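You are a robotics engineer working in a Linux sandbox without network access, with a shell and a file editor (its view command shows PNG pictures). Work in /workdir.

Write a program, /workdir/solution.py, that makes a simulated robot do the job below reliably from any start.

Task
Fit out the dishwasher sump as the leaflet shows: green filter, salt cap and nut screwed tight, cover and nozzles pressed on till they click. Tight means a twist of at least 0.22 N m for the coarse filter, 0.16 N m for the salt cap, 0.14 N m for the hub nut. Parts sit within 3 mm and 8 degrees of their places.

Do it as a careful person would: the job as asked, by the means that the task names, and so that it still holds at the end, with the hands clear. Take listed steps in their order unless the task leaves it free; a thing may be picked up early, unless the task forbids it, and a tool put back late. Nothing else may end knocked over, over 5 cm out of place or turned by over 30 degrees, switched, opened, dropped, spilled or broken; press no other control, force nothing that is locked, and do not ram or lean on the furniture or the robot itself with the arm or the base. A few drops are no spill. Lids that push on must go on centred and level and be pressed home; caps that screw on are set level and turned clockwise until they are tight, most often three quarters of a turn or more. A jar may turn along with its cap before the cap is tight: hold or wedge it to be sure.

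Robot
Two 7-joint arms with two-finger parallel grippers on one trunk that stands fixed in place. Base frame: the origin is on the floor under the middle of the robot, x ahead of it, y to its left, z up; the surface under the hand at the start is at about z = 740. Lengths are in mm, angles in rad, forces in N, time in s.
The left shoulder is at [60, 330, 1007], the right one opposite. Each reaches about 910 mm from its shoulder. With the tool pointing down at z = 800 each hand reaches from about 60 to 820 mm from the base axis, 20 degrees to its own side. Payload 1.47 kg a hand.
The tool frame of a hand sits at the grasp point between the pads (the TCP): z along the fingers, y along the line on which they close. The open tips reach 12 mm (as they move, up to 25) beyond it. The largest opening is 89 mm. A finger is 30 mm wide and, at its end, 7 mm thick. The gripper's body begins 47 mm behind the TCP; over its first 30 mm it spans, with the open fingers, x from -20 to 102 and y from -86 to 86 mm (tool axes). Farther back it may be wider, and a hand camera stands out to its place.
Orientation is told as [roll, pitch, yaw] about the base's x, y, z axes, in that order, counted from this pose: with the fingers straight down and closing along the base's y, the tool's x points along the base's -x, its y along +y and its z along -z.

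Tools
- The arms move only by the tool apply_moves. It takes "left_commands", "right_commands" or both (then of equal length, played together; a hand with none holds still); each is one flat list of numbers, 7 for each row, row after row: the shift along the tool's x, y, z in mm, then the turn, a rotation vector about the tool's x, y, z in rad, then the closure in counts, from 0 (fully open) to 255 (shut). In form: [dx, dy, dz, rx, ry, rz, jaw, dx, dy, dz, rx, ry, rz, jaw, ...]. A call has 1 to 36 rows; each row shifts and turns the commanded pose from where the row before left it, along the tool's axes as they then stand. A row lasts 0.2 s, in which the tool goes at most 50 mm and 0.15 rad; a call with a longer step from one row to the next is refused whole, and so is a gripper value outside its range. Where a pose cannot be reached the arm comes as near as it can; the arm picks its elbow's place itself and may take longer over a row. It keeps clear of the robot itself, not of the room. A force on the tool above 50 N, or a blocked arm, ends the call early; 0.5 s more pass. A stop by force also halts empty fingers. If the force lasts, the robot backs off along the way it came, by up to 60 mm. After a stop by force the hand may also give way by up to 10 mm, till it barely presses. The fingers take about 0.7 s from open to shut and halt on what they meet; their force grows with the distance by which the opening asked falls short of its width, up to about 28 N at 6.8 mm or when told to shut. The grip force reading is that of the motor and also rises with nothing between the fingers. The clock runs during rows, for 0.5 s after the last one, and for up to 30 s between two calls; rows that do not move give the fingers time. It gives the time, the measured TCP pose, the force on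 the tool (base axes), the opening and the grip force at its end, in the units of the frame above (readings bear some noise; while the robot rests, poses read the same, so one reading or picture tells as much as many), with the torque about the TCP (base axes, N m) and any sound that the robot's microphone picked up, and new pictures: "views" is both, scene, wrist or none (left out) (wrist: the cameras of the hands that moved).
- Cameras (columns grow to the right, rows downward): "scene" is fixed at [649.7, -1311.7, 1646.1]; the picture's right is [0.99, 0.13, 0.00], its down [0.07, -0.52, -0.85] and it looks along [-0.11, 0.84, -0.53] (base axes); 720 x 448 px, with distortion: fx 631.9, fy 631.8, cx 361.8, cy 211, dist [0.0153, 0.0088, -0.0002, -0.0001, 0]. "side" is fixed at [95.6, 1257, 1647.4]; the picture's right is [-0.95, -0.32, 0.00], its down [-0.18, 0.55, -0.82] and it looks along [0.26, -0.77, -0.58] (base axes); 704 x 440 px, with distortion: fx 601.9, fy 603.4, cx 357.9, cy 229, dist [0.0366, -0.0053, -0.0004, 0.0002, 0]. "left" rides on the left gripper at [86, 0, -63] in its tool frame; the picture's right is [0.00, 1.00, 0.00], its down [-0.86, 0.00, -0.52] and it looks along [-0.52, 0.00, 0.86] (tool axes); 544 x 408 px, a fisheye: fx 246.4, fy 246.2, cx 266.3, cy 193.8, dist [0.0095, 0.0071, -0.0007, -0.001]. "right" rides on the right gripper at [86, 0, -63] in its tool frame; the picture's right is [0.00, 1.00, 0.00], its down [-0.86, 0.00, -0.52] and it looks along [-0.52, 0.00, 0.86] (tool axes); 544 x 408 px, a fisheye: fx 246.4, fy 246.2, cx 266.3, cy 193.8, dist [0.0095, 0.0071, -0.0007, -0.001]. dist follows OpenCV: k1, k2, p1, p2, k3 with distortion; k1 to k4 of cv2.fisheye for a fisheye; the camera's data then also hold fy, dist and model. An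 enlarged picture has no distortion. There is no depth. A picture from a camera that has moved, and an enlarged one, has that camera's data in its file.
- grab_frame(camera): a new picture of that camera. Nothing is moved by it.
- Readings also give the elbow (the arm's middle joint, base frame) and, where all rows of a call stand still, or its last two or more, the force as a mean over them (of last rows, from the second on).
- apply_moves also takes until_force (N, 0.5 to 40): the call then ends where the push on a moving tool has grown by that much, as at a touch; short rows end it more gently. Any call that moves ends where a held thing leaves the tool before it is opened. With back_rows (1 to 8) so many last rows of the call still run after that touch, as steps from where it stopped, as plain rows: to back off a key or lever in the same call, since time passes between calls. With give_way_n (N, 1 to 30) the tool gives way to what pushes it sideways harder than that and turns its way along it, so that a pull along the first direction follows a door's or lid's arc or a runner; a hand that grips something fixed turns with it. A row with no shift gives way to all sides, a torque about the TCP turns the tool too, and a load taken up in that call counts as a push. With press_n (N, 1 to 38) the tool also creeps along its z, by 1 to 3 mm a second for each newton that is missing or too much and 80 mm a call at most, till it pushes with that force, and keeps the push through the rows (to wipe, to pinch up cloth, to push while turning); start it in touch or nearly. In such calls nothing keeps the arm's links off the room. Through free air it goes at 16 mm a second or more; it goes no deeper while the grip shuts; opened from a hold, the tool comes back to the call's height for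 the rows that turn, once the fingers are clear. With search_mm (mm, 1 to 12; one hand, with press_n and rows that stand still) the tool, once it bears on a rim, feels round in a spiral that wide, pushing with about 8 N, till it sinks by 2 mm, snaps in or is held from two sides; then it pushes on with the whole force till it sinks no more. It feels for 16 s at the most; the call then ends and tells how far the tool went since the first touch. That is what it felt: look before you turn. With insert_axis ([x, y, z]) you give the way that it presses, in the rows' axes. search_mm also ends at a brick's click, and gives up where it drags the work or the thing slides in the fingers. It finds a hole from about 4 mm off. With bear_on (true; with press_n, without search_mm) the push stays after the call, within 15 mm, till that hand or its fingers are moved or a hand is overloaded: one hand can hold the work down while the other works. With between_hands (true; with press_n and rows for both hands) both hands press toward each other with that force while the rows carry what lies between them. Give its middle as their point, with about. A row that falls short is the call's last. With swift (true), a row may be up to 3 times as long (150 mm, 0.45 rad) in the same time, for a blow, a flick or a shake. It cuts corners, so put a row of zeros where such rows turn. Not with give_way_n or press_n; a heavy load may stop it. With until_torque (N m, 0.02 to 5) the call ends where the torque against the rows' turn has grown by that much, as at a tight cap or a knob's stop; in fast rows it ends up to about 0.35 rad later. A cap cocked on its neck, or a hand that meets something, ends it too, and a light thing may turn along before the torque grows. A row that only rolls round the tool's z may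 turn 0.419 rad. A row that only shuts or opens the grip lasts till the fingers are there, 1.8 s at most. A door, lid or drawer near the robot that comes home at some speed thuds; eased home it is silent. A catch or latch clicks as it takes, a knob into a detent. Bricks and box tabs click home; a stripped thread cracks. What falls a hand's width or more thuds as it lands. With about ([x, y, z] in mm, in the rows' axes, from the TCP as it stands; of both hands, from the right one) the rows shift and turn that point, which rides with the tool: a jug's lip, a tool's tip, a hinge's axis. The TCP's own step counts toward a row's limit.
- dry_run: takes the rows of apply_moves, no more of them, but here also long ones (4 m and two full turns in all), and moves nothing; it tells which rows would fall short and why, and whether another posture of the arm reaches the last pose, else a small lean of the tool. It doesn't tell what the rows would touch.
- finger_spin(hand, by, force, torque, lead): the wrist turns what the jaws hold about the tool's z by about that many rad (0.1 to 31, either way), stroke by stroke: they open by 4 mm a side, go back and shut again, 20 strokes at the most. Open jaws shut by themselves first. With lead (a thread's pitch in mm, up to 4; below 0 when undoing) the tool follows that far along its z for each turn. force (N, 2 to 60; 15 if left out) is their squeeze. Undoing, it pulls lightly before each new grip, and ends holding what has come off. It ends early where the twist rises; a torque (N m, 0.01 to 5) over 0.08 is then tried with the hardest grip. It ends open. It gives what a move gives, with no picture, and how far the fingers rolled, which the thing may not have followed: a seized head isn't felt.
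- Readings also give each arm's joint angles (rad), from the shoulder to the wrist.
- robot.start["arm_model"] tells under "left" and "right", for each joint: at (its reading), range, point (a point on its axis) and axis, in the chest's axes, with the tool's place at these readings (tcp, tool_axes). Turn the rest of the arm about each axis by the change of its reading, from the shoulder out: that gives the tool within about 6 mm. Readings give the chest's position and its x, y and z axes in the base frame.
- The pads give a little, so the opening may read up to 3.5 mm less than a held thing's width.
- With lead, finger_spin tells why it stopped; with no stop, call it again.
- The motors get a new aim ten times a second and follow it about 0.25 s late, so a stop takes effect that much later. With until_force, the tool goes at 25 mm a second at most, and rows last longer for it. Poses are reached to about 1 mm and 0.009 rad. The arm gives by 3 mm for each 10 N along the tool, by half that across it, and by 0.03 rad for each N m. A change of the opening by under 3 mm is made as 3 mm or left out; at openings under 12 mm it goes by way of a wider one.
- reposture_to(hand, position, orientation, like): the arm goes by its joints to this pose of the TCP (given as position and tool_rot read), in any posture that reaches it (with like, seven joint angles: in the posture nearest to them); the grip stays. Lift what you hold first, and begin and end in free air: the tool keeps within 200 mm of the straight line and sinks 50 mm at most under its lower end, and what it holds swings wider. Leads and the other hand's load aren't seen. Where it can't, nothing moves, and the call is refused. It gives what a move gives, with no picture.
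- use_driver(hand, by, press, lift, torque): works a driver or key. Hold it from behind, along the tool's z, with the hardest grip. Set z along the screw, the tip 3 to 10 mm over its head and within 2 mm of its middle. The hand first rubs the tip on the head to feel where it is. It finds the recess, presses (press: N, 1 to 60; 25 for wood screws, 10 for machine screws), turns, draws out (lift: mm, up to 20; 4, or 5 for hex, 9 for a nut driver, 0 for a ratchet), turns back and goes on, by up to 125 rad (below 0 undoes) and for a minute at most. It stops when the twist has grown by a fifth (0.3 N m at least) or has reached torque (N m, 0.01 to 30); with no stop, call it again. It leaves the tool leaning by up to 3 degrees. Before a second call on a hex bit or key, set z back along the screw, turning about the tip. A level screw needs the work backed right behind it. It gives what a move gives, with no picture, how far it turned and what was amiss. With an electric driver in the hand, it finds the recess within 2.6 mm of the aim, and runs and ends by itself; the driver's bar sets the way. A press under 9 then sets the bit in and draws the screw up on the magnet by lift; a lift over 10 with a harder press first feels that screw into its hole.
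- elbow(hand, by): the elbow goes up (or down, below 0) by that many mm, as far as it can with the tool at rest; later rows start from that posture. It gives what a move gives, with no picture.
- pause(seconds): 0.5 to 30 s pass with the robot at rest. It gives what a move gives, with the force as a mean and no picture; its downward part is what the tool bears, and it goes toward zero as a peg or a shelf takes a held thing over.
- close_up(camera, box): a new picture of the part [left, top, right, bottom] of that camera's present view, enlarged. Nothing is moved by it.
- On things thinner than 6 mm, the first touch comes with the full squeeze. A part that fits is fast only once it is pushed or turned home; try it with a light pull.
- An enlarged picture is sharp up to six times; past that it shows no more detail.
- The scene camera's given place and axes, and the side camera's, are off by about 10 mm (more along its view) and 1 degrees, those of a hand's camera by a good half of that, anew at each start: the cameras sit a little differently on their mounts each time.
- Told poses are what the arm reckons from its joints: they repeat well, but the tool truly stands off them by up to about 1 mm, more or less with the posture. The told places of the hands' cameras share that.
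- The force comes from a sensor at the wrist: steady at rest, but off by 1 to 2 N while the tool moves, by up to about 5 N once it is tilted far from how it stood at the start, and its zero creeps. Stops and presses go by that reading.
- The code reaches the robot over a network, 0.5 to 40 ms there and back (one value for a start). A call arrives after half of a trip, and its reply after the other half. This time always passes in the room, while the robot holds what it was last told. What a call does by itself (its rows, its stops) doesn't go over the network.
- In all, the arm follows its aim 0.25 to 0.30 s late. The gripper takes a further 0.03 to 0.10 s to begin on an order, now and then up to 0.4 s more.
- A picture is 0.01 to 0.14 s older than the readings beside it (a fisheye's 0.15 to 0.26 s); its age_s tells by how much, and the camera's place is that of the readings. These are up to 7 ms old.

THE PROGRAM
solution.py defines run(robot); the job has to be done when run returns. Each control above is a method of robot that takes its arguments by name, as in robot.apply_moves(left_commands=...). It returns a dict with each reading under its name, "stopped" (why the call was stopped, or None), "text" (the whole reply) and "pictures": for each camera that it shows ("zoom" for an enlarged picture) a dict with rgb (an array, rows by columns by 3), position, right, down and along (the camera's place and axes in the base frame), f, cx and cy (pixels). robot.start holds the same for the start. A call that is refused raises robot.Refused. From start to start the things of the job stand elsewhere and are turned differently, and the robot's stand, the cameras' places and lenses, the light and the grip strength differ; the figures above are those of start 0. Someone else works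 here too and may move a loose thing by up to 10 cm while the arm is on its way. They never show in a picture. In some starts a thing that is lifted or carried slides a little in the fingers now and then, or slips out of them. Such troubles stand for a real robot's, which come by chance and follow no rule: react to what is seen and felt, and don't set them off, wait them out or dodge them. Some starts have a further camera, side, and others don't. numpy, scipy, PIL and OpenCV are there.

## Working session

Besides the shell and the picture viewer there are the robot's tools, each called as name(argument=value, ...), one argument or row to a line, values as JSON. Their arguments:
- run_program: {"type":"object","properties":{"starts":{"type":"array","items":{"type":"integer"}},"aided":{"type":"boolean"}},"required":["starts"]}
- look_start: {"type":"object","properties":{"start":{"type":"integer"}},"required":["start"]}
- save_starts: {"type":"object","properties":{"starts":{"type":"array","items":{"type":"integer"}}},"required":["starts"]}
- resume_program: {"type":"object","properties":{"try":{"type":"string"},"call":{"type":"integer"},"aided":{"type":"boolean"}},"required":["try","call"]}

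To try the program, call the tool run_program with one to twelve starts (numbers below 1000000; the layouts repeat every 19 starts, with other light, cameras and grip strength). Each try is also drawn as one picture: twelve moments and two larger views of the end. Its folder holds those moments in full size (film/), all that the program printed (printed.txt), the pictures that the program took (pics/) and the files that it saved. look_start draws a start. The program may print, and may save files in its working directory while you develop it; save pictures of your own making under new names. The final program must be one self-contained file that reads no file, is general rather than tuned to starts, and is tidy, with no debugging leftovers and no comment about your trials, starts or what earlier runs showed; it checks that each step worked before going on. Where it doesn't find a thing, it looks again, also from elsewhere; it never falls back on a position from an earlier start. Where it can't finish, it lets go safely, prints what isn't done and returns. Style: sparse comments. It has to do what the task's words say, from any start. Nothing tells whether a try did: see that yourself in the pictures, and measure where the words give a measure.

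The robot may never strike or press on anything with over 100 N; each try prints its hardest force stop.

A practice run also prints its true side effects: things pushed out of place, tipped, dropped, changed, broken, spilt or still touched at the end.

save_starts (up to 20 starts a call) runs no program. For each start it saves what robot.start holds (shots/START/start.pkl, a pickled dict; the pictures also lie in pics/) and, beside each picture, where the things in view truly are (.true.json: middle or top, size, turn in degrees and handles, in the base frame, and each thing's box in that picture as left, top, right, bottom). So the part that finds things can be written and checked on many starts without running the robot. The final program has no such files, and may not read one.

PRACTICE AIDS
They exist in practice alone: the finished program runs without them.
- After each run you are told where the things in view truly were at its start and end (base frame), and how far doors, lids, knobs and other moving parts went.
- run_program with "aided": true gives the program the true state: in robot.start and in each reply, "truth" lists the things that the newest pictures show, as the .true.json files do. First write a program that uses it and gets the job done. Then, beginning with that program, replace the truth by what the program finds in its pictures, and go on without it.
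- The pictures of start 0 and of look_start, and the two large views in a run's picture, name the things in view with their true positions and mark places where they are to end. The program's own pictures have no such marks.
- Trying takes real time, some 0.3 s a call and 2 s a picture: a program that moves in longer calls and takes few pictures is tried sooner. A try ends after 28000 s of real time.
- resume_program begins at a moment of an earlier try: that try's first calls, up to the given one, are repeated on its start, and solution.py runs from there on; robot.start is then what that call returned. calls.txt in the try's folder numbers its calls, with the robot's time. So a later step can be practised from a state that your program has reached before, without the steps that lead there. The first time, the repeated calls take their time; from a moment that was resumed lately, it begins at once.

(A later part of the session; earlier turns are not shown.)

```bash
cd /workdir && cat src/e_plan.py && cat src/b_parts.py
```

```text
# ---------------------------------------------------------------- planning

class Thing:
    """A thing in the room. Once it is fitted, it rides on its base."""

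    def __init__(self, kind, pose):
        self.kind, self.place, self.base, self.drawn = kind, pose, None, None
        self.lost = self.fast = False

    @property
    def pose(self):
        return self.base.pose @ self.place if self.base else self.place

    def put(self, pose, base=None):
        self.place, self.base, self.lost = base.pose.inv() @ pose if base else pose, base, False

    @property
    def centre(self):
        return self.pose(self.kind.shape.centre)

    @property
    def tilt(self):
        return angle(self.pose.axis, Z)

    def relief(self):
        corners = self.pose(self.kind.shape.corners)
        if self.drawn is None or np.abs(corners - self.drawn[0]).max() > 0.7:
            low = np.clip(corners.min(0)[:2] - CORNER, 0, EXTENT - 1).astype(int)
            high = np.clip(corners.max(0)[:2] - CORNER + 2, 1, EXTENT).astype(int)
            heights = self.kind.shape.relief(self.pose, *(np.arange(a, b) for a, b in zip(CORNER + low, CORNER + high)))
            self.drawn = corners, np.s_[low[0]:high[0], low[1]:high[1]], heights
        return self.drawn[1:]


class Terrain:
    """The height of things seen from above, on a grid of 1 mm."""

    def __init__(self, things, floor=TABLE):
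        self.plain = np.full(EXTENT, floor, np.float32)
        for thing in things:
            cells, heights = thing.relief()
            self.plain[cells] = np.maximum(self.plain[cells], heights)
        self.grown = {0: self.plain}

    def swell(self, point):
        """Widens everything near the point by 1 mm."""
        i, j = np.clip(point[:2] - CORNER, 40, EXTENT - 40).astype(int)
        cells = np.s_[i - 40:i + 40, j - 40:j + 40]
        self.plain[cells] = cv2.dilate(self.plain[cells], None)

    def height(self, points, margin=0):
        if margin not in self.grown:
            half = round(0.42 * margin + 0.1)
            square = cv2.dilate(self.plain, np.ones((2 * half + 1,) * 2, np.uint8))
            self.grown[margin] = cv2.dilate(square, cv2.getStructuringElement(cv2.MORPH_CROSS, (3, 3)), iterations=margin - half)
        cells = np.clip(np.rint(points[..., :2] - CORNER), 0, EXTENT - 1).astype(int)
        return self.grown[margin][cells[..., 0], cells[..., 1]]

    def gap(self, points, margin):
        """How far the points stay above everything within `margin` of them."""
        return (points[..., 2] - self.height(points, margin)).min(-1)


class Undercut(Terrain):
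    """A terrain that leaves the room under the sump's deck free: there, only the `low` one counts."""

    def __init__(self, high, low):
        self.high, self.low = high, low

    def height(self, points, margin=0):
        return np.where(points[..., 2] < TABLE + DECK - 12 - margin, self.low.height(points, margin), self.high.height(points, margin))


class Stance:
    """A pose of the tool, reached from `lead` away, with the jaws at `width` and opening by `gape`.

    `leeway` is how far the fingertips may seem to dip into what is under them.
    """

    def __init__(self, tool, width, gape=0.0, cost=0.0, lead=0 * Z, leeway=0.3):
        self.tool, self.width, self.gape, self.cost, self.lead, self.leeway = tool, width, gape, cost, lead, leeway
        self.hold, self.part, self.hand, self.joints, self.slack, self.agreement = None, None, None, None, 0.0, 0.0

    def on(self, part, cost=0.0, lead=0 * Z):
        """This hold, given in a part's frame, with the part at that pose."""
        stance = Stance(part @ self.tool, self.width, self.gape, self.cost + cost, lead, self.leeway)
        stance.hold, stance.part = self, part
        return stance

    def dearer(self, cost):
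        stance = copy.copy(self)
        stance.cost += cost
        return stance

    def sidelong(self, terrain, undercut, load):
        """This stance, reached from the side and left that way with the load's points, out from under the deck; or None."""
        stance = self.dearer(3)
        stance.lead = 10 * Z - 45 * unit(self.tool.axis * [1, 1, 0])
        points = np.r_[self.nets()[0], load]
        if self.tool.axis[2] > -0.96 and terrain.gap(points + stance.lead, 3) > 0 and undercut.gap(points + stance.lead / 2, 1) > 0:
            return stance if stance.crowding(undercut) < np.inf else None

    def nets(self):
        both = [gripper_points(round(min(width, OPEN))) for width in {self.width, self.width + self.gape}]
        return [self.tool(np.concatenate(net)) for net in zip(*both)]

    def crowding(self, terrain):
        """0 in free air, more beside things, and infinite where the gripper would touch them."""
        fingers, body = self.nets()
        for lead in (0 * Z, self.lead) if self.lead.any() else (0 * Z,):
            if terrain.gap(fingers + lead, 1) < -self.leeway or terrain.gap(body + lead, 5) < 2:
                return np.inf
        return 1.0 * (terrain.gap(fingers, 5) < -0.3) + 1.0 * (terrain.gap(body, 15) < 8)


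def pinch(width, point, R, offset, depth):
    """The tool pose that has the point between the pads, `depth` behind the tips and `offset` off their middle."""
    return Pose(point - R @ [offset, 0, reach(width) - depth], R)


def upright_holds(kind, leans):
    """Ways to take a standing part from above, in its own frame."""
    if kind in NOZZLES:
        return [Stance(pinch(18, 13.5 * Z, tool_down(np.pi, 1.5), -12.5, 5.9), 18, gape, cost) for gape, cost in ((12, 0), (6, 1))]
    width, tips = kind.grip
    sites = {PLATE: [(44, np.pi / 2, width, 0)],
             SPRAY_ARM: [(0, 0, width, 0), (45, 0, 41, 1.5), (75, 0, 36.7, 3)]}.get(kind, [(0, 0, width, 0)])
    holds = []
    for (x, yaw, width, cost), lean, offset, gape, flip in itertools.product(sites, leans, (0, 7, -7), (14, 7), (1, -1)):
        rise = (PAD + offset * np.sign(lean)) * abs(np.sin(lean))
        if rise < (kind.height - tips - 2) / 2 and (flip > 0 or x):
            tool = pinch(width, np.array([flip * x, 0, tips + rise]), tool_down(yaw, lean), offset, 0)
            holds.append(Stance(tool, width, gape, cost + 8 * abs(lean) + abs(offset) / 7 + 1.2 * (gape < 14)))
    return sorted(holds, key=lambda hold: hold.cost)


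def lying_holds(kind, tilt):
    """Ways to take a part that leans toward its x by `tilt`: across its waist, or a nozzle by its ends."""
    width, height = kind.waist
    holds = []
    for side, lean, offset, depth, gape in itertools.product((0, np.pi), np.arange(-6, 7) * 0.175, (0, 6, -6, 11, -11),
                                                             (7.5, 5.5, 4), (12, 6)):
        cost = 2 * abs(lean) + abs(offset) / 8 + (7.5 - depth) / 2 + (gape < 12)
        R = turn(-tilt * Y) @ tool_down(side, lean)
        holds.append(Stance(pinch(width, height * Z, R, offset, depth), width, gape, cost))
        if kind in NOZZLES and abs(tilt - np.pi / 2) < 0.15:
            R = turn(-np.pi / 2 * Y) @ tool_down(side + np.pi / 2, lean)
            holds.append(Stance(pinch(22, 11 * Z, R, offset, depth), 22, gape, cost + 1))
    return [hold for hold in holds if girth(kind, hold) < hold.width + 3]


def girth(kind, hold):
    """How wide the part is where the pads close on it."""
    x, y, z = hold.tool.local(kind.shape.points).T
    return 2 * np.abs(y[(np.abs(x) < PAD + 1.5) & (z < reach(hold.width))]).max(initial=0)


def landing(kind, hold):
    """How to let go of a held part over a flat floor, so that it rests in its usual way or else in another.

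    Gives (cost, its pose over the origin), or None.
    """
    points, found = np.concatenate([net[::3] for net in hold.nets()]), []
    for (rank, tilt), sign, slant in itertools.product(enumerate(kind.tilts[:3]), (1, -1), (0, 0.15, -0.15, 0.3, -0.3, 0.42, -0.42)):
        pose = resting(kind.shape, sign * tilt + slant, 0, 0, 0, 0)
        drop = max(0.0, 1 - pose(points)[:, 2].min())
        if drop < 6 and (pose @ hold.tool).axis[2] < -0.4:
            found.append((10 * rank + 8 * abs(slant) + 0.4 * drop, pose + drop * Z))
    return min(found, key=lambda each: each[0], default=None)


def lies(pose):
    return abs(pose.axis[2]) < 0.76


def turns_of(kind, pose, count=24):
    """The poses that a grip can't tell from this one. A lying part's x points down."""
    if lies(pose):
        return [Pose(pose.p, turn(bearing(pose.axis) * Z) @ turn(angle(pose.axis, Z) * Y))]
    return [pose.spun(a) for a in np.linspace(0, TAU, 2 if kind.folds == 2 else count, endpoint=False)]


def vantages(hand, point, distance):
    """Ways for the hand's camera to see the point: (tool pose, line of sight, lean, mm farther off than asked)."""
    outward = bearing(point - hand.shoulder)
    leans = [0 * Z, -0.6 * heading(outward + np.pi / 2)] + [0.33 * heading(outward + k * np.pi / 2) for k in range(4)]
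    for lean, yaw, farther in itertools.product(leans, outward + np.arange(12) * TAU / 12, (0, 60, 140)):
        R = turn(lean) @ tool_down(yaw)
        ray = R @ turn(-0.1 * Y) @ hand.lens.mount.axis
        yield Pose(point - (distance + farther) * ray - R @ hand.lens.mount.p, R), ray, norm(lean), farther


def unlike(ray, other):
    """The cost of a line of sight that is too near another one."""
    return 12 * max(0, 0.7 - angle(ray, other))


# ---------------------------------------------------------------- the things, in mm from each one's underside

TABLE, FURNITURE, BOARD, DECK = 740.0, 1060.0, 8.0, 60.0
WELL, DRAIN, PUMP, NECK, TOWER = (-55, -25), (92, -55), (36, -55), (82, 42), (0, 48)
SOCKETS = {"teal": (-55, 55, -95, 95), "orange": (-135, 135)}


class Kind:
    """What a thing looks like, and for a part how it is held and where it goes.

    folds: its symmetry about z (0 if round). tilts: the leans at which it comes to rest, the usual one first.
    grip: (width, height of the fingertips). waist: (width, height) where it can be pinched when it lies.
    seat: (x, y, z) on what bears it. entry: the height over its seat at which the two meet.
    thread: (pitch, turns, the twist that it needs, the twist that it is given).
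    """

    def __init__(self, name, colour, shape, folds=0, tilts=(0,), grip=None, waist=None, seat=None, entry=0,
                 thread=None, clicks=False):
        self.name, self.colour, self.shape, self.folds, self.tilts = name, colour, shape, folds, np.radians(tilts)
        self.grip, self.waist, self.seat, self.entry, self.thread, self.clicks = grip, waist, seat, entry, thread, clicks
        self.height = shape.corners[-1, 2]


def rounded(a, b, r):
    return [(sx * (a - r) + r * np.cos(t), sy * (b - r) + r * np.sin(t))
            for k, (sx, sy) in enumerate([(1, 1), (-1, 1), (-1, -1), (1, -1)])
            for t in np.linspace(k, k + 1, 5) * np.pi / 2]


def peg(r, height, bevel, at=(0, 0, 0)):
    return Turned([(0, 0), (r, 0), (r, height - bevel), (r - bevel, height), (0, height)], at)


def cap(bore, depth, outside):
    return Turned([(0, depth), (bore, depth), (bore, 0), *outside, (0, outside[-1][1])])


def tube(inner, outer, height, at):
    return Turned([(inner, 0), (outer, 0), (outer, height), (inner, height)], at)


SUMP = Kind("sump", "grey", folds=1, shape=Shape(
    [Slab(rounded(124.6, 89.8, 20), DECK - 10, DECK, posts=False),
     tube(17.5, 20, 8, (*PUMP, DECK)), peg(2.5, 13, 0.7, (*PUMP, DECK)), tube(20.7, 24.2, 15, (*NECK, DECK)),
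     Turned([(0, 0), (20, 0), (16, 40), (9, 40), (9, 69.5), (7.5, 71), (0, 71)], (*TOWER, DECK)),
     peg(3, 8, 1.2, (-107, -62, DECK)), peg(3, 8, 1.2, (-3, 12, DECK))],
    [(*WELL, DECK, 28.1), (*DRAIN, DECK, 10.3)], step=3, bulk=[block((36, -100), (22, 34), 0, 45)]))
UNDERSIDE = Kind("sump's underside", "grey", Shape(
    [peg(r, DECK, 1, (*at, 0)) for r, at in [(34, WELL), (26, PUMP), (16, DRAIN), (28, NECK), (22, TOWER)]
     + [(10, at) for at in itertools.product((-108, 108), (-73, 73))]], step=10, bulk=SUMP.shape.bulk))
LEAFLET = Kind("leaflet", "print", folds=1, shape=Shape(
    [block((50, 0), (100, 412), 0, 1)], step=6,
    bulk=[block((d + 6, 0), (12, 470), 0, min(272, 1.62 * d + 22)) for d in range(0, 200, 12)]))
RAIL_BOARD = Kind("board with rails", "wood", folds=1, shape=Shape(
    [block((0, 0), (320, 260), 0, BOARD)] + [block((100, y), (80, 8), BOARD, 15) for y in (70, -10)], step=5))
COLLAR_BOARD = Kind("board with collars", "wood", folds=1, shape=Shape(
    [block((0, 0), (320, 260), 0, BOARD)] + [tube(6, 10, 10, (x, y, BOARD)) for x in (-75, -125) for y in (5, 50, 95)],
    step=5, bulk=[peg(14, 7, 0.5, (10, 5, BOARD))]))

VALVE = Kind("check valve", "red", Shape([Turned([(0, 0), (8.6, 0), (10, 1.4), (10, 10), (13, 10), (13, 12), (6.5, 15),
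                                                  (6.5, 26.5), (5, 28), (0, 28)])], step=1.5),
             tilts=(0, 114, 71, 180), grip=(13, 16), waist=(26, 11), seat=(*DRAIN, 50), entry=10)
IMPELLER = Kind("impeller", "grey", Shape([Turned([(2.8, 0), (16, 0), (16, 2), (6, 2), (6, 19.4), (5.4, 20), (2.8, 20)])]
                                          + [block((10.25, 0), (10.5, 2), 2, 12, k * TAU / 6) for k in range(6)], step=1.5),
                folds=6, tilts=(0, 90, 140), grip=(12, 13), waist=(32, 6), seat=(*PUMP, DECK), entry=13)
COVER = Kind("pump cover", "grey", Shape([cap(20.3, 22, [(23.4, 0), (23.4, 22.4), (22.4, 25)])]),
             tilts=(0, 90, 180), grip=(47, 11), waist=(47, 12), seat=(*PUMP, 60.5), entry=20, clicks=True)
SALT_CAP = Kind("salt cap", "blue", Shape([cap(24.2, 15, [(28.5, 0), (28.5, 16.5), (27, 18)])]),
                tilts=(0, 90, 180), grip=(57, 6), waist=(57, 9), seat=(*NECK, DECK), entry=15, thread=(4, 1.5, 0.16, 0.25))
PLATE = Kind("sieve plate", "grey", Shape([block((0, 0), (120, 92), 0, 1.8), block((44, 0), (3.4, 35.5), 1.8, 18),
                                           block((-44, 0), (3.4, 35.5), 1.8, 18)],
                                          [(0, 0, 1.8, 28.2), (52, 37, 1.8, 3.8), (-52, -37, 1.8, 3.8)], step=3),
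             folds=2, grip=(4, 5), seat=(*WELL, DECK), entry=8)
FINE_FILTER = Kind("fine filter", "grey", Shape([Turned([(24.4, 0), (25.8, 0), (27, 1.5), (27, 49.2), (31, 49.2), (31, 51.3),
                                                         (27.5, 51.3), (27.5, 60), (24.4, 60)])], step=2.5),
                   tilts=(0, 85, 180), grip=(55, 52), waist=(54, 29), seat=(*WELL, 13), entry=49)
COARSE_FILTER = Kind("coarse filter", "green", Shape([Turned([(0, 0), (21.6, 0), (23.6, 3.8), (23.6, 40.4), (27.5, 40.4),
                                                              (27.5, 43.7), (20, 43.7), (20, 3), (0, 3)]),
                                                      block((0, 0), (48.4, 8), 43.7, 60)], step=2.5),
                     folds=2, tilts=(0, 85, 145, 180), grip=(8, 46), waist=(47, 22), seat=(*WELL, 34), entry=39,
                     thread=(4, 0.77, 0.22, 0.42))
RING = Kind("bearing ring", "yellow", Shape([Turned([(9.4, 0), (15.5, 0), (16, 0.5), (16, 4.5), (15.5, 5), (9.4, 5)])],
                                            step=1.5), grip=(32, 0.5), seat=(*TOWER, 100), entry=31)
SPRAY_ARM = Kind("spray arm", "dull", Shape([Slab([(149, -11.5), (149, 11.5), (15, 22), (-15, 22), (-149, 11.5),
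                                                   (-149, -11.5), (-15, -22), (15, -22)], 0, 16, posts=False)],
                                            [(0, 0, 16, 9.35)] + [(x, 0, 16, 5.2) for x in sum(SOCKETS.values(), ())], step=3),
                 folds=2, grip=(45, 2.5), seat=(*TOWER, 105), entry=26)
NUT = Kind("hub nut", "grey", Shape([cap(9.3, 13, [(13.4, 0), (15, 1.6), (15, 13), (13.9, 16)])], step=1.5),
           tilts=(0, 90, 180), grip=(30, 4.5), waist=(30, 8), seat=(*TOWER, 121), entry=10, thread=(2, 4.5, 0.14, 0.24))
TEAL, ORANGE = (Kind(f"{colour} nozzle", colour, Shape([Turned([(0, 0), (3.8, 0), (5, 1.2), (5, 9), (9, 9), (9, 18), (6, 22),
                                                                (0, 22)])], step=1.2),
                     tilts=(90, 64, 0, 180, 38), waist=(18, 13.5), seat=(0, 0, 7), entry=9, clicks=True) for colour in SOCKETS)

SOCKET = Shape([], [(0, 0, 9, 5.2)])

FIXTURES = [SUMP, LEAFLET, COLLAR_BOARD, RAIL_BOARD]
HOLLOW = [COVER, SALT_CAP, FINE_FILTER, NUT]
NOZZLES = {TEAL: SOCKETS["teal"], ORANGE: SOCKETS["orange"]}
STEPS = [VALVE, IMPELLER, COVER, SALT_CAP, PLATE, FINE_FILTER, COARSE_FILTER, RING, SPRAY_ARM, NUT] + 4 * [TEAL] + 2 * [ORANGE]
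```

```bash
cd /workdir && cat src/f_robot.py
```

```text
# ---------------------------------------------------------------- getting about and looking round

class Cell:
    """The two hands and what they know of the table."""

    def __init__(self, robot):
        readings = dict(robot.start)
        self.hands = [Hand(robot, side, readings) for side in ("left", "right")]
        self.things, self.table, self.unknown, self.room = [], None, FURNITURE, TABLE
        self.dice, self.daring, self.upset, self.bumps = np.random.default_rng(0), 0.0, False, []

    def the(self, kind):
        return next((thing for thing in self.things if thing.kind is kind), None)

    def others(self, *things):
        return [thing for thing in self.things if thing not in things and not thing.lost]

    def terrain(self, *without, besides=()):
        terrain = Terrain([*self.others(*without), *besides], np.maximum(self.unknown, self.room))
        for point in self.bumps:
            terrain.swell(point)
        return terrain

    def undercut(self, point, *without):
        """The terrain, undercut if the point lies on the table by the sump's rim."""
        sump, terrain = self.the(SUMP), self.terrain(*without)
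        if sump not in self.others(*without) or (np.abs(sump.pose.local(point)) > [150, 115, 30]).any():
            return terrain
        low = [thing for thing in self.others(sump, *without) if not thing.base]
        return Undercut(terrain, Terrain([Thing(UNDERSIDE, sump.pose), *low], self.room))

    def nearest(self, point):
        return min(self.hands, key=lambda hand: norm(point - hand.shoulder))

    def arm_clear(self, hand, terrain, joints):
        """Which of these postures keep the arm off the things and off the robot itself."""
        limbs, other = hand.chain.limbs(joints), self.hands[hand is self.hands[0]]
        gripper = hand.chain.carry(joints, gripper_points(round(OPEN))[1][::8])
        clear = terrain.gap(limbs, 50) > 50
        for points, post, room in ((limbs, other.shoulder, 215), (limbs, other.home.p, 180), (limbs, MAST, 115),
                                   (gripper, other.shoulder, 150), (gripper, hand.shoulder, 88), (gripper, MAST, 150)):
            clear &= np.linalg.norm((points - post)[..., :2], axis=-1).min(-1) > room
        return clear

    def rate(self, hand, terrain, stances):
        """Gives each stance its posture, and adds to its cost how cramped it is."""
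        for stance in stances:
            stance.hand = hand
            stance.cost += stance.crowding(terrain) + self.daring * self.dice.random()
        free = [stance for stance in stances if stance.cost < np.inf]
        if free:
            joints = hand.postures([stance.tool for stance in free])
            leads = hand.chain.near([stance.tool + stance.lead for stance in free], joints)
            slack = np.minimum(hand.chain.slack(joints), hand.chain.slack(leads) + 0.05)
            fine = self.arm_clear(hand, terrain, np.nan_to_num(joints)) & self.arm_clear(hand, terrain, np.nan_to_num(leads))
            costs = 6 * np.maximum(0.35 - slack, 0) + 0.05 * np.abs(joints - hand.joints).sum(1)
            costs += sum(4 * (np.abs(joints - posture).max(1) < 0.25) for posture in hand.shunned)
            for stance, posture, room, cost in zip(free, joints, slack, np.where(fine & (slack > 0.1), costs, np.inf)):
                stance.joints, stance.slack, stance.cost = posture, room, stance.cost + cost

    def choose(self, hand, terrain, stances, limit=np.inf):
        """The cheapest stance that the hand can take, or None."""
        stances, best = sorted(stances, key=lambda stance: stance.cost), None
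        for first in range(0, len(stances), 36):
            batch = [stance for stance in stances[first:first + 36] if stance.cost < limit]
            self.rate(hand, terrain, batch)
            for stance in batch:
                if stance.cost < limit:
                    best, limit = stance, stance.cost
        return best

    def cross(self, hand, goal, joints):
        """Goes up, over and down to the goal, no higher than it must."""
        terrain, chain = self.terrain(hand.load), hand.chain
        fingers, body = gripper_points(round(hand.width))
        points = np.r_[fingers[::5], body, hand.hold.tool.local(hand.load.kind.shape.points[::3]) if hand.load else body[:0]]
        for level in np.arange(min(hand.aim.p[2], goal.p[2]), 1200, 25):
            (start, first), (end, last) = hand.raised(hand.aim, hand.joints, level), hand.raised(goal, joints, level)
            stops = chain.stops(first, last)
            path = np.concatenate([np.linspace(a, b, 24) for a, b in zip([first] + stops, stops)])
            if terrain.gap(chain.carry(path, points), 15).min() > 16 and terrain.gap(chain.limbs(path), 50).min() > 50:
                if start is not hand.aim:
                    hand.go(hand.aim + min(30, start.p[2] - hand.aim.p[2]) * Z, start)
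                with contextlib.suppress(Refusal):
                    hand.glide(end, last)
                    if end is not goal:
                        hand.go(goal + min(30, end.p[2] - goal.p[2]) * Z, goal, pace=30)
                    return
        raise Refusal(f"no free way was found for the {hand.side} hand")

    def park(self, hand):
        if norm(hand.aim.p - hand.home.p) > 20:
            self.cross(hand, hand.home, hand.chain.postures([hand.home])[0])

    def travel(self, hand, goal, joints):
        """Goes to the goal with the other hand out of the way. A posture that can't be got to is shunned from then on."""
        self.park(self.hands[hand is self.hands[0]])
        hand.shunned.append(joints)
        try:
            self.cross(hand, goal, joints)
        except Refusal:
            self.cross(hand, hand.midway, hand.chain.postures([hand.midway])[0])
            self.cross(hand, goal, joints)
        hand.shunned.pop()

    def look(self, hand, point, radius, *subjects):
        """A picture in which all but the subjects count as standing in the way."""
        if hand.load:
            hand.load.put(hand.carried)
        blinds = [(thing.kind.shape, thing.pose) for thing in self.others(*subjects)
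                  if thing.kind not in FIXTURES[1:] and norm(thing.centre - point) < thing.kind.shape.radius + radius + 80]
        return hand.look(point, radius, blinds)

    def go_see(self, hand, point, distance, wish, *subjects):
        """Goes to the vantage that `wish(tool, line of sight)` likes best."""
        hand.set_jaws(OPEN)
        around, stances = self.undercut(point, *subjects), []
        for tool, ray, lean, farther in vantages(hand, point, distance):
            hidden = around.gap(point - np.outer(np.arange(12, distance, 6), ray), 5) < 0
            stances.append(Stance(tool, OPEN, cost=wish(tool, ray) + lean + farther / 50 + 3 * hidden, lead=-12 * Z))
        stance = self.choose(hand, self.terrain(), stances)
        if not stance:
            raise Setback(f"the {hand.side} hand found no place to look from")
        self.travel(hand, stance.tool, stance.joints)
        hand.rest()

    def visit(self, hand, point, radius, distance, wish, *subjects):
        self.go_see(hand, point, distance, wish, *subjects)
        return self.look(hand, point, radius, *subjects)

    def circle(self, hand, point, radius, distance, *subjects):
        """Two pictures from different sides."""
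        first = self.visit(hand, point, radius, distance, lambda tool, ray: 0, *subjects)
        return [first, self.visit(hand, point, radius, distance, lambda tool, ray: unlike(ray, point - first.camera.p), *subjects)]

    def survey(self):
        views = []
        for hand in self.hands:
            for k, y in enumerate((520, 310, 105)):
                for x in (330, 520, 700)[::(-1) ** k]:
                    point = np.array([x, y * hand.outward, TABLE])
                    views.append(self.visit(hand, point, 175, 450, lambda tool, ray: 6 * abs(angle(ray, -Z) - 0.15), *self.things))
            if self.unknown > TABLE:
                hand.lens.cast = table_cast(views[-9:])
        return Atlas(views)

    def spot(self, atlas, kind, floor, x, y, yaw, tilts):
        """A first fit to pictures from afar: (pose, score)."""
        views = facing(atlas.views, np.array([x, y, floor]), 1 if kind is SUMP else 3)
        known = doubt((30, 30, 8 if kind is SUMP else 2), (0.01, 0.01, 0.3)) if kind in FIXTURES else doubt((5, 5, 3), 0.3)
        return best_fit(kind, rest_poses(kind, x, y, yaw, floor, tilts), views, known, 1.0)

    def free_cells(self, things):
        return self.table & (Terrain(things).plain[::CELL, ::CELL] < TABLE + 1)

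    def find_fixture(self, atlas, kind):
        allowed = ndimage.binary_erosion(self.free_cells([] if kind is SUMP else self.others()), iterations=28)
        if kind is LEAFLET:
            allowed = np.outer(atlas.xs > self.the(SUMP).centre[0] + 150, np.ones(len(atlas.ys), bool))
        places = [place for place in atlas.places(kind, TABLE, allowed, 3) if place[0] > 0.3]
        if not places:
            raise Setback(f"the {kind.name} was not seen")
        if kind is LEAFLET:
            return resting(kind.shape, 0, places[0][3], *places[0][1:3], TABLE)
        fits = [(likeness, *self.spot(atlas, kind, TABLE, *place, [0])) for likeness, *place in places if likeness > 0.6 * places[0][0]]
        pose = max(fits, key=lambda each: 0.3 * each[0] + each[2])[1]
        return Pose([*pose.p[:2], TABLE], turn(pose.yaw * Z))

    def find_parts(self, atlas):
        """Gives the likeliest places to the parts, each place to one: first those that a fit bears out, then the rest."""
        wanted, fixtures = collections.Counter(STEPS), Terrain(self.things)
        allowed = self.free_cells([self.the(SUMP), self.the(LEAFLET)])
        places = [(*place, kind) for kind in wanted for place in atlas.places(kind, TABLE + BOARD, allowed, wanted[kind] + 15)]
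        places.sort(key=lambda place: -place[0] - place[4].shape.radius / 300)
        for least, (likeness, x, y, yaw, kind) in itertools.product((LIKELY, 0), places):
            point = np.array([x, y, TABLE])
            if wanted[kind] and Terrain(thing for thing in self.things if thing.kind in STEPS).height(point, 5) == TABLE:
                pose, score = self.spot(atlas, kind, float(fixtures.height(point)), x, y, yaw, kind.tilts[:1])
                if score > least:
                    wanted[kind] -= 1
                    self.things.append(Thing(kind, pose))
        for kind in wanted.elements():
            self.things.append(Thing(kind, Pose(self.the(SUMP).centre)))
            self.things[-1].lost = True

    def calibrate(self, hand):
        """Finds how the hand's camera sits by looking at the sump from all round, and levels the hand's readings."""
        sump, views = self.the(SUMP), []
        point = sump.pose([0, 0, DECK + 10])

        def fresh(tool, ray):
            nearest = min((norm(turn_of(tool.R @ view.tool.R.T)) for view in views), default=2)
            leaning = min((angle(tool.axis, view.tool.axis) for view in views), default=1)
            return 2 * max(0, 1.1 - nearest) + 12 * max(0, 0.3 - leaning)

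        for _ in range(6):
            views.append(self.visit(hand, point, 150, 280, fresh, sump))
        level, lens = doubt((30, 30, 5), (0.003, 0.003, 0.2)), hand.lens
        for start in (0 * Z, 10 * Z, -10 * Z, 8 * X, -8 * X, 8 * Y, -8 * Y):
            lens.mount = lens.told @ Pose(start)
            pose, _ = fit(SUMP.shape, sump.pose, views, np.geomspace(14, 5, 11), level, None, lens)
            pose, agreement = fit(SUMP.shape, pose, views, np.geomspace(4, 0.4, 11), level, Pose(pose.p, turn(pose.yaw * Z)), lens)
            if agreement > 0.48:
                break
        else:
            lens.mount = lens.told
            raise Setback(f"the {hand.side} camera did not make out the sump")
        lens.cast = deck_cast(views, pose)
        shift = (TABLE - pose.p[2]) * Z if hand is self.hands[0] else sump.pose.p - pose.p
        hand.offset, hand.aim = hand.offset + shift, hand.aim + shift
        sump.put(Pose(pose.p + shift, turn(pose.yaw * Z)))

    def settle(self, part, views):
        """Refits a part with what it rests on taken into account."""
        kind, pose, terrain = part.kind, part.pose, self.undercut(part.centre, part)
        tilt = min(kind.tilts, key=lambda tilt: abs(tilt - part.tilt))
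        if abs(tilt - part.tilt) < 0.12:
            level = pose.turned(swing(pose.axis, turn(bearing(pose.axis) * Z) @ turn(tilt * Y) @ Z), part.centre)
            points = level(kind.shape.points)
            sunk = terrain.gap(points, 0)
            if abs(sunk) < 2.5 and np.ptp(terrain.height(points[points[:, 2] < points[:, 2].min() + 3], 1)) < 1 or (
                    abs(sunk) < 2.5 and abs(tilt - part.tilt) < 0.03):
                sway = (0.003, 0.003, 0.3)
                part.put(fit(kind.shape, level + -sunk * Z, views, FINE, doubt((5, 5, 0.3), sway))[0])

    def study(self, hand, part):
        """Pins down how a part lies, from near by. False if it isn't where it was thought to be."""
        kind, radius = part.kind, part.kind.shape.radius
        for _ in range(2):
            point = part.centre
            views = self.circle(hand, point, radius + 18, 145 + 1.1 * radius, part)
            pose, score = pin_down(kind, part.pose, views, float(self.undercut(point, part).height(point)))
            twins = [other for other in self.others(part) if other.kind is kind and norm(other.centre - pose(kind.shape.centre)) < 12]
            if score < (0.72 if kind in NOZZLES else LIKELY) or twins:
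                return False
            part.put(right_way_round(kind.shape, pose, views) if kind in HOLLOW else pose)
            if norm(part.centre - point) < 18:
                break
        self.settle(part, views)
        return True

    def search(self, part):
        """Looks for a part round its last place, and then all over the table."""
        kind, last = part.kind, part.centre
        for wide in (False, True):
            part.lost = True
            atlas = self.survey() if wide else Atlas(self.circle(self.nearest(last), last, 170, 330, part))
            loose = [thing for thing in self.others() if thing.kind in STEPS and not thing.base]
            free = self.free_cells([self.the(LEAFLET)] + [thing for thing in loose if thing.kind is kind or not wide])
            ground, fits = self.terrain(*loose), []
            for floor in {BOARD, DECK, max(DECK, kind.seat[2])}:
                allowed = free & (np.abs(ground.plain[::CELL, ::CELL] - TABLE - floor) < 10)
                for likeness, x, y, yaw in atlas.places(kind, TABLE + floor, allowed, 12 if wide and floor == BOARD else 3):
                    if likeness > 0.25:
                        fits.append(self.spot(atlas, kind, float(ground.height(np.array([x, y, 0]))), x, y, yaw, kind.tilts))
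            twins = [thing.centre for thing in loose if thing.kind is kind]
            fits.sort(key=lambda each: any(norm(each[0](kind.shape.centre) - twin) < 20 for twin in twins) - each[1])
            for pose, score in fits[:3 if wide else 2]:
                part.put(pose)
                if score > SEEN and self.study(self.nearest(part.centre), part):
                    for other in self.others(part):
                        other.lost = other.kind in STEPS and not other.base and norm(other.centre - part.centre) < 12
                    return
        part.place, part.lost = Pose(last), True
        raise Setback(f"the {kind.name} was not found")
```

View /tmp/m211.png

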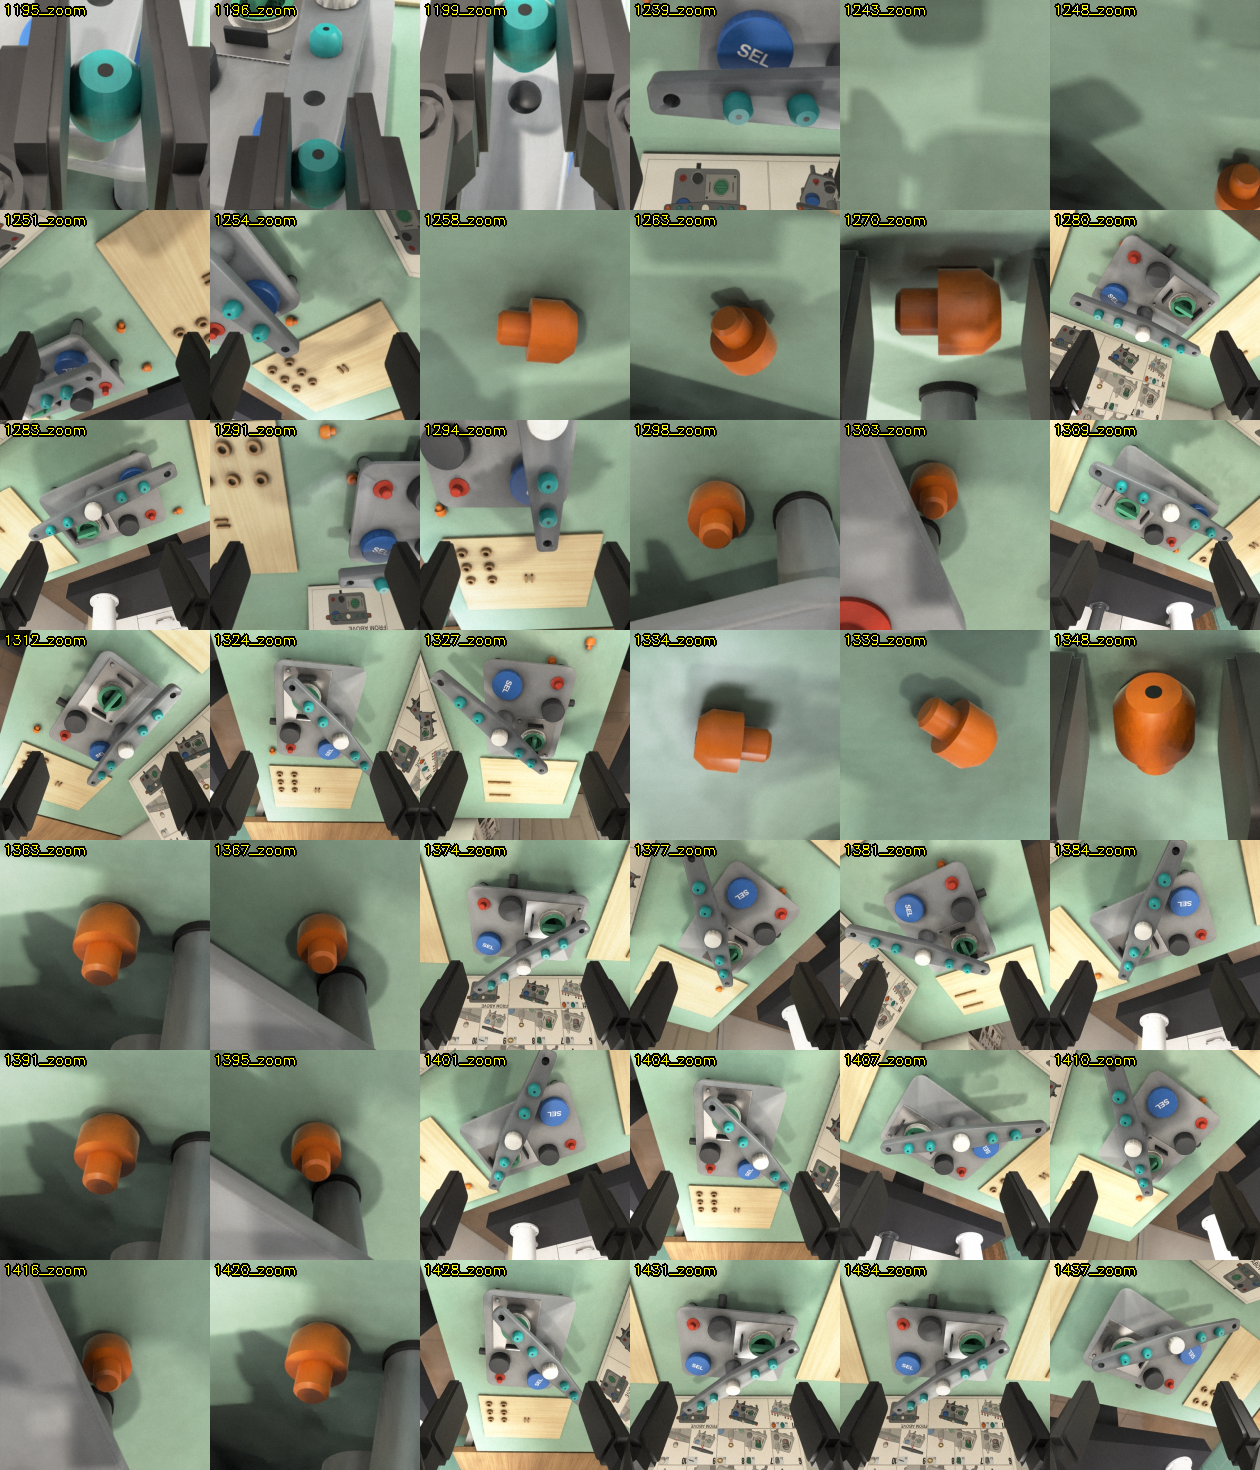

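```bash
cd /workdir && cat dev/st.py; ls -d runs/06[4-9]_* runs/070_* | while read d; do n=${d##*start}; n=${n%%_*}; [ -f $d/dev.pkl ] && echo -n "$d:$((n%19)) "; done; echo; cat src/d_arm.py | sed -n 1,140p
```

```text
from ov import *
np.set_printoptions(precision=1,suppress=True,linewidth=200)
def job(name,k=-1):
    r=Run(name); s=r.states[k]
    class Rb: start=r.start
    J=g['Job'](Rb); J.table=s['table']; J.room=s.get('room',740); J.unknown=740
    J.things=[g['Thing'](KINDS[n],Pose(*p)) for n,p,_,_ in s['things']]
    for t,(_,_,b,lost) in zip(J.things,s['things']): t.base,t.lost=None if b is None else J.things[b],lost
    for h,(told,mount,offset,jaw) in zip(J.hands,s['hands']): h.lens.mount=Pose(*mount)
    return r,J
def topview(J,out,stances=(),box=(150,950,-700,700),scale=1):
    t=J.terrain().plain; im=cv2.applyColorMap(np.clip((t-735)*1.7,0,255).astype(np.uint8),cv2.COLORMAP_TURBO)
    for s in stances:
        for P in np.concatenate(s.nets()): im[int(P[0]-120),int(P[1]+800)]=255
    im=im[box[0]-120:box[1]-120,box[2]+800:box[3]+800][::-1,::-1]
    cv2.imwrite(out,cv2.resize(im,None,fx=scale,fy=scale,interpolation=cv2.INTER_NEAREST))
globals().update({k:v for k,v in g.items() if not k.startswith('__') and k not in ('run',)})
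def layout(n):
    st,table,things=pickle.load(open('/workdir/dev/lay%d.pkl'%n,'rb'))
    class Rb: start=st
    J=Job(Rb); J.table=table; J.unknown=740; J.things=[Thing(KINDS[k],Pose(p,R)) for k,p,R in things]
    return J
runs/064_start183:12 runs/064_start202:12 runs/064_start221:12 runs/064_start240:12 runs/066_start184:13 runs/066_start185:14 runs/066_start186:15 runs/066_start187:16 runs/066_start188:17 runs/066_start190:0 runs/066_start191:1 runs/066_start192:2 runs/067_start184:13 runs/068_start184:13 runs/069_start193:3 runs/069_start194:4 runs/069_start195:5 runs/069_start196:6 runs/069_start197:7 runs/069_start198:8 runs/069_start199:9 runs/069_start200:10 runs/070_start193:3 runs/070_start194:4 runs/070_start196:6 runs/070_start201:11 runs/070_start204:14 runs/070_start205:15 


# ---------------------------------------------------------------- arms, grippers and their cameras

OPEN, PAD, STANDOFF = 88.7, 15.0, 30.0
MAST = np.array([-100.0, 0.0, 0.0])


class Setback(Exception):
    """A step that went wrong and may be tried again."""


class Refusal(Setback):
    """A move for which there was no way."""


def reach(width):
    """How far the fingertips stand beyond the TCP."""
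    return float(np.interp(width, [0, 8, 19, 33, 47, 61, 75, OPEN], [24, 24.6, 25, 24.6, 23.1, 20.4, 17.1, 12]))


def gripper_boxes(width):
    """(low corner, high corner) of the boxes that make up a gripper, fingers first, in the tool frame."""
    tip, inner = reach(width), width / 2
    knuckle = float(np.interp(width, [0, 18, 47, OPEN], [54, 62, 75, 88]))
    side = [((-PAD, inner, tip - 12), (PAD, inner + 7, tip)),
            ((-PAD, inner, tip - 46), (PAD, inner + 13, tip - 12)),
            ((-PAD, inner + 3, tip - 62), (PAD, inner + 30, tip - 42)),
            ((-9, inner + 3, tip - 100), (9, knuckle, tip - 52))]
    fingers = [box for (x0, y0, z0), (x1, y1, z1) in side
               for box in (((x0, y0, z0), (x1, y1, z1)), ((x0, -y1, z0), (x1, -y0, z1)))]
    return np.array(fingers + [((-22, -53, -75), (29, 53, -44)), ((-38, -53, -160), (38, 53, -75)),
                               ((-59, -30, -120), (-30, 30, -78)), ((70, -18, -100), (112, 18, -45)),
                               ((30, -12, -132), (90, 12, -90))], float)


@functools.lru_cache(None)
def gripper_points(width):
    """Points over the faces of a gripper: a fine net on its fingers, and a coarse one on the rest."""
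    def net(boxes, step):
        points = []
        for low, high in boxes:
            grid = np.stack(np.meshgrid(*(np.linspace(a, b, int((b - a) / step) + 2) for a, b in zip(low, high))), -1)
            points.append(grid[((grid == low) | (grid == high)).any(-1)])
        return np.concatenate(points)

    boxes = gripper_boxes(width)
    return net(boxes[:4], 3), net(boxes[4:], 10)


def tool_down(yaw, lean=0.0):
    return turn(yaw * Z) @ turn(lean * Y) @ DOWN


def finger_shape(width, margin=1.5):
    return Shape([block((low + high)[:2] / 2, (high - low)[:2] + 2 * margin, low[2], high[2] + margin)
                  for low, high in gripper_boxes(width)[:10]], step=50)


class Chain:
    """An arm's kinematics, for many postures at a time."""

    def __init__(self, model, chest):
        self.at, (self.low, self.high) = np.array(model["at"]), np.array(model["range"]).T
        self.axes, self.points = unit(np.array(model["axis"]) @ chest.R.T), chest(model["point"])
        self.tool = chest @ Pose(model["tcp"], Rotation.from_matrix(np.array(model["tool_axes"]).T).as_matrix())
        self.sense = np.sign(self.axes[0, 2])
        self.crosses = [np.cross(np.eye(3), axis) for axis in self.axes]

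    def forward(self, q):
        R, t = np.tile(np.eye(3), (len(q), 1, 1)), np.zeros((len(q), 3))
        points, axes = np.zeros((2, len(q), 7, 3))
        turns = (q - self.at)[:, :, None, None]
        for i, K in enumerate(self.crosses):
            points[:, i], axes[:, i] = R @ self.points[i] + t, R @ self.axes[i]
            R = R @ (np.eye(3) + np.sin(turns[:, i]) * K + (1 - np.cos(turns[:, i])) * (K @ K))
            t = points[:, i] - R @ self.points[i]
        return R @ self.tool.p + t, R @ self.tool.R, points, axes

    def solve(self, places, turns, q, swivel=0.05):
        """Postures near q for these tool poses; NaN where there is none."""
        q, live = np.array(q, float), np.flatnonzero(~np.isnan(q).any(1))
        ease = np.array([1, 1, swivel, 1, 1, 1, 1])
        for _ in range(24):
            if not len(live):
                break
            p, R, points, axes = self.forward(q[live])
            error = np.c_[(places[live] - p) / 300, Rotation.from_matrix(turns[live] @ R.transpose(0, 2, 1)).as_rotvec()]
            J = np.concatenate([np.cross(axes, p[:, None] - points) / 300, axes], 2) * ease[:, None]
            step = (J @ np.linalg.solve(J.transpose(0, 2, 1) @ J + 1e-4 * np.eye(6), error[..., None]))[..., 0] * ease
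            q[live] += step / np.maximum(1, np.abs(step).max(1, keepdims=True) / 0.5)
            live = live[np.abs(error).max(1) > 2e-3]
        q[live] = np.nan
        return q

    def near(self, poses, q):
        places, turns = np.array([pose.p for pose in poses]), np.array([pose.R for pose in poses])
        return self.solve(places, turns, np.broadcast_to(q, (len(poses), 7)))

    def stops(self, start, goal, depth=3):
        """Postures by way of which the joints go to the goal while the tool keeps near a straight line."""
        places, turns = self.forward(np.linspace(start, goal, 9))[:2]
        straight = np.linspace(places[0], places[-1], 9)
        if depth and (np.linalg.norm(places - straight, axis=1).max() > 70 or (straight - places)[:, 2].max() > 20):
            middle = self.near([Pose(straight[4], turns[4])], (start + goal) / 2)
            if self.slack(middle)[0] > 0.05:
                return self.stops(start, middle[0], depth - 1) + self.stops(middle[0], goal, depth - 1)
        return [goal]

    def limbs(self, q):
        """Points along the middle of the arm, from the elbow to the gripper."""
        places, turns, points, _ = self.forward(q)
        wrist = np.stack([places - behind * turns[:, :, 2] for behind in (240, 195)], 1)
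        return np.concatenate([np.linspace(points[:, 3], points[:, 5], 6, axis=1), wrist], 1)

    def carry(self, q, points):
        """Where these points of the tool frame are in each posture."""
        places, turns = self.forward(q)[:2]
        return points @ turns.transpose(0, 2, 1) + places[:, None]

    def slack(self, q):
        """The least room to a joint limit, a stretched elbow or a straight wrist, in rad."""
        room = np.minimum(q - self.low, self.high - q).min(1)
        return np.nan_to_num(np.min([room, q[:, 3] - 0.62, q[:, 5]], 0), nan=-1)

    def postures(self, poses, margin=0.12):
        """A roomy posture for each tool pose, with the elbow up if that will do; NaN where there is none."""
        places, turns = np.array([pose.p for pose in poses]), np.array([pose.R for pose in poses])
        wrists = places - 230 * turns[:, :, 2] - self.points[0]
        found, best = np.full((len(poses), 7), np.nan), np.full(len(poses), margin)
        for swivel, roll in itertools.product((0.0, 0.5, -0.5, 1.0, -1.0), (0.0, 1.7, -1.7)):
            todo = np.flatnonzero((best < 0.3) & (np.linalg.norm(wrists, axis=1) < 730))
            if not len(todo):
                break
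            q = np.tile([0, 0.6, swivel, 1.9, roll, 1.2, 0], (len(todo), 1))
            q[:, 0] = self.sense * np.arctan2(wrists[todo, 1], wrists[todo, 0]) - swivel
            M = self.forward(q)[1].transpose(0, 2, 1) @ turns[todo]
            q[:, 6] = self.sense * np.arctan2(M[:, 1, 0] - M[:, 0, 1], M[:, 0, 0] + M[:, 1, 1])
            q = wrap(self.solve(places[todo], turns[todo], q))
            slack = self.slack(q)
```

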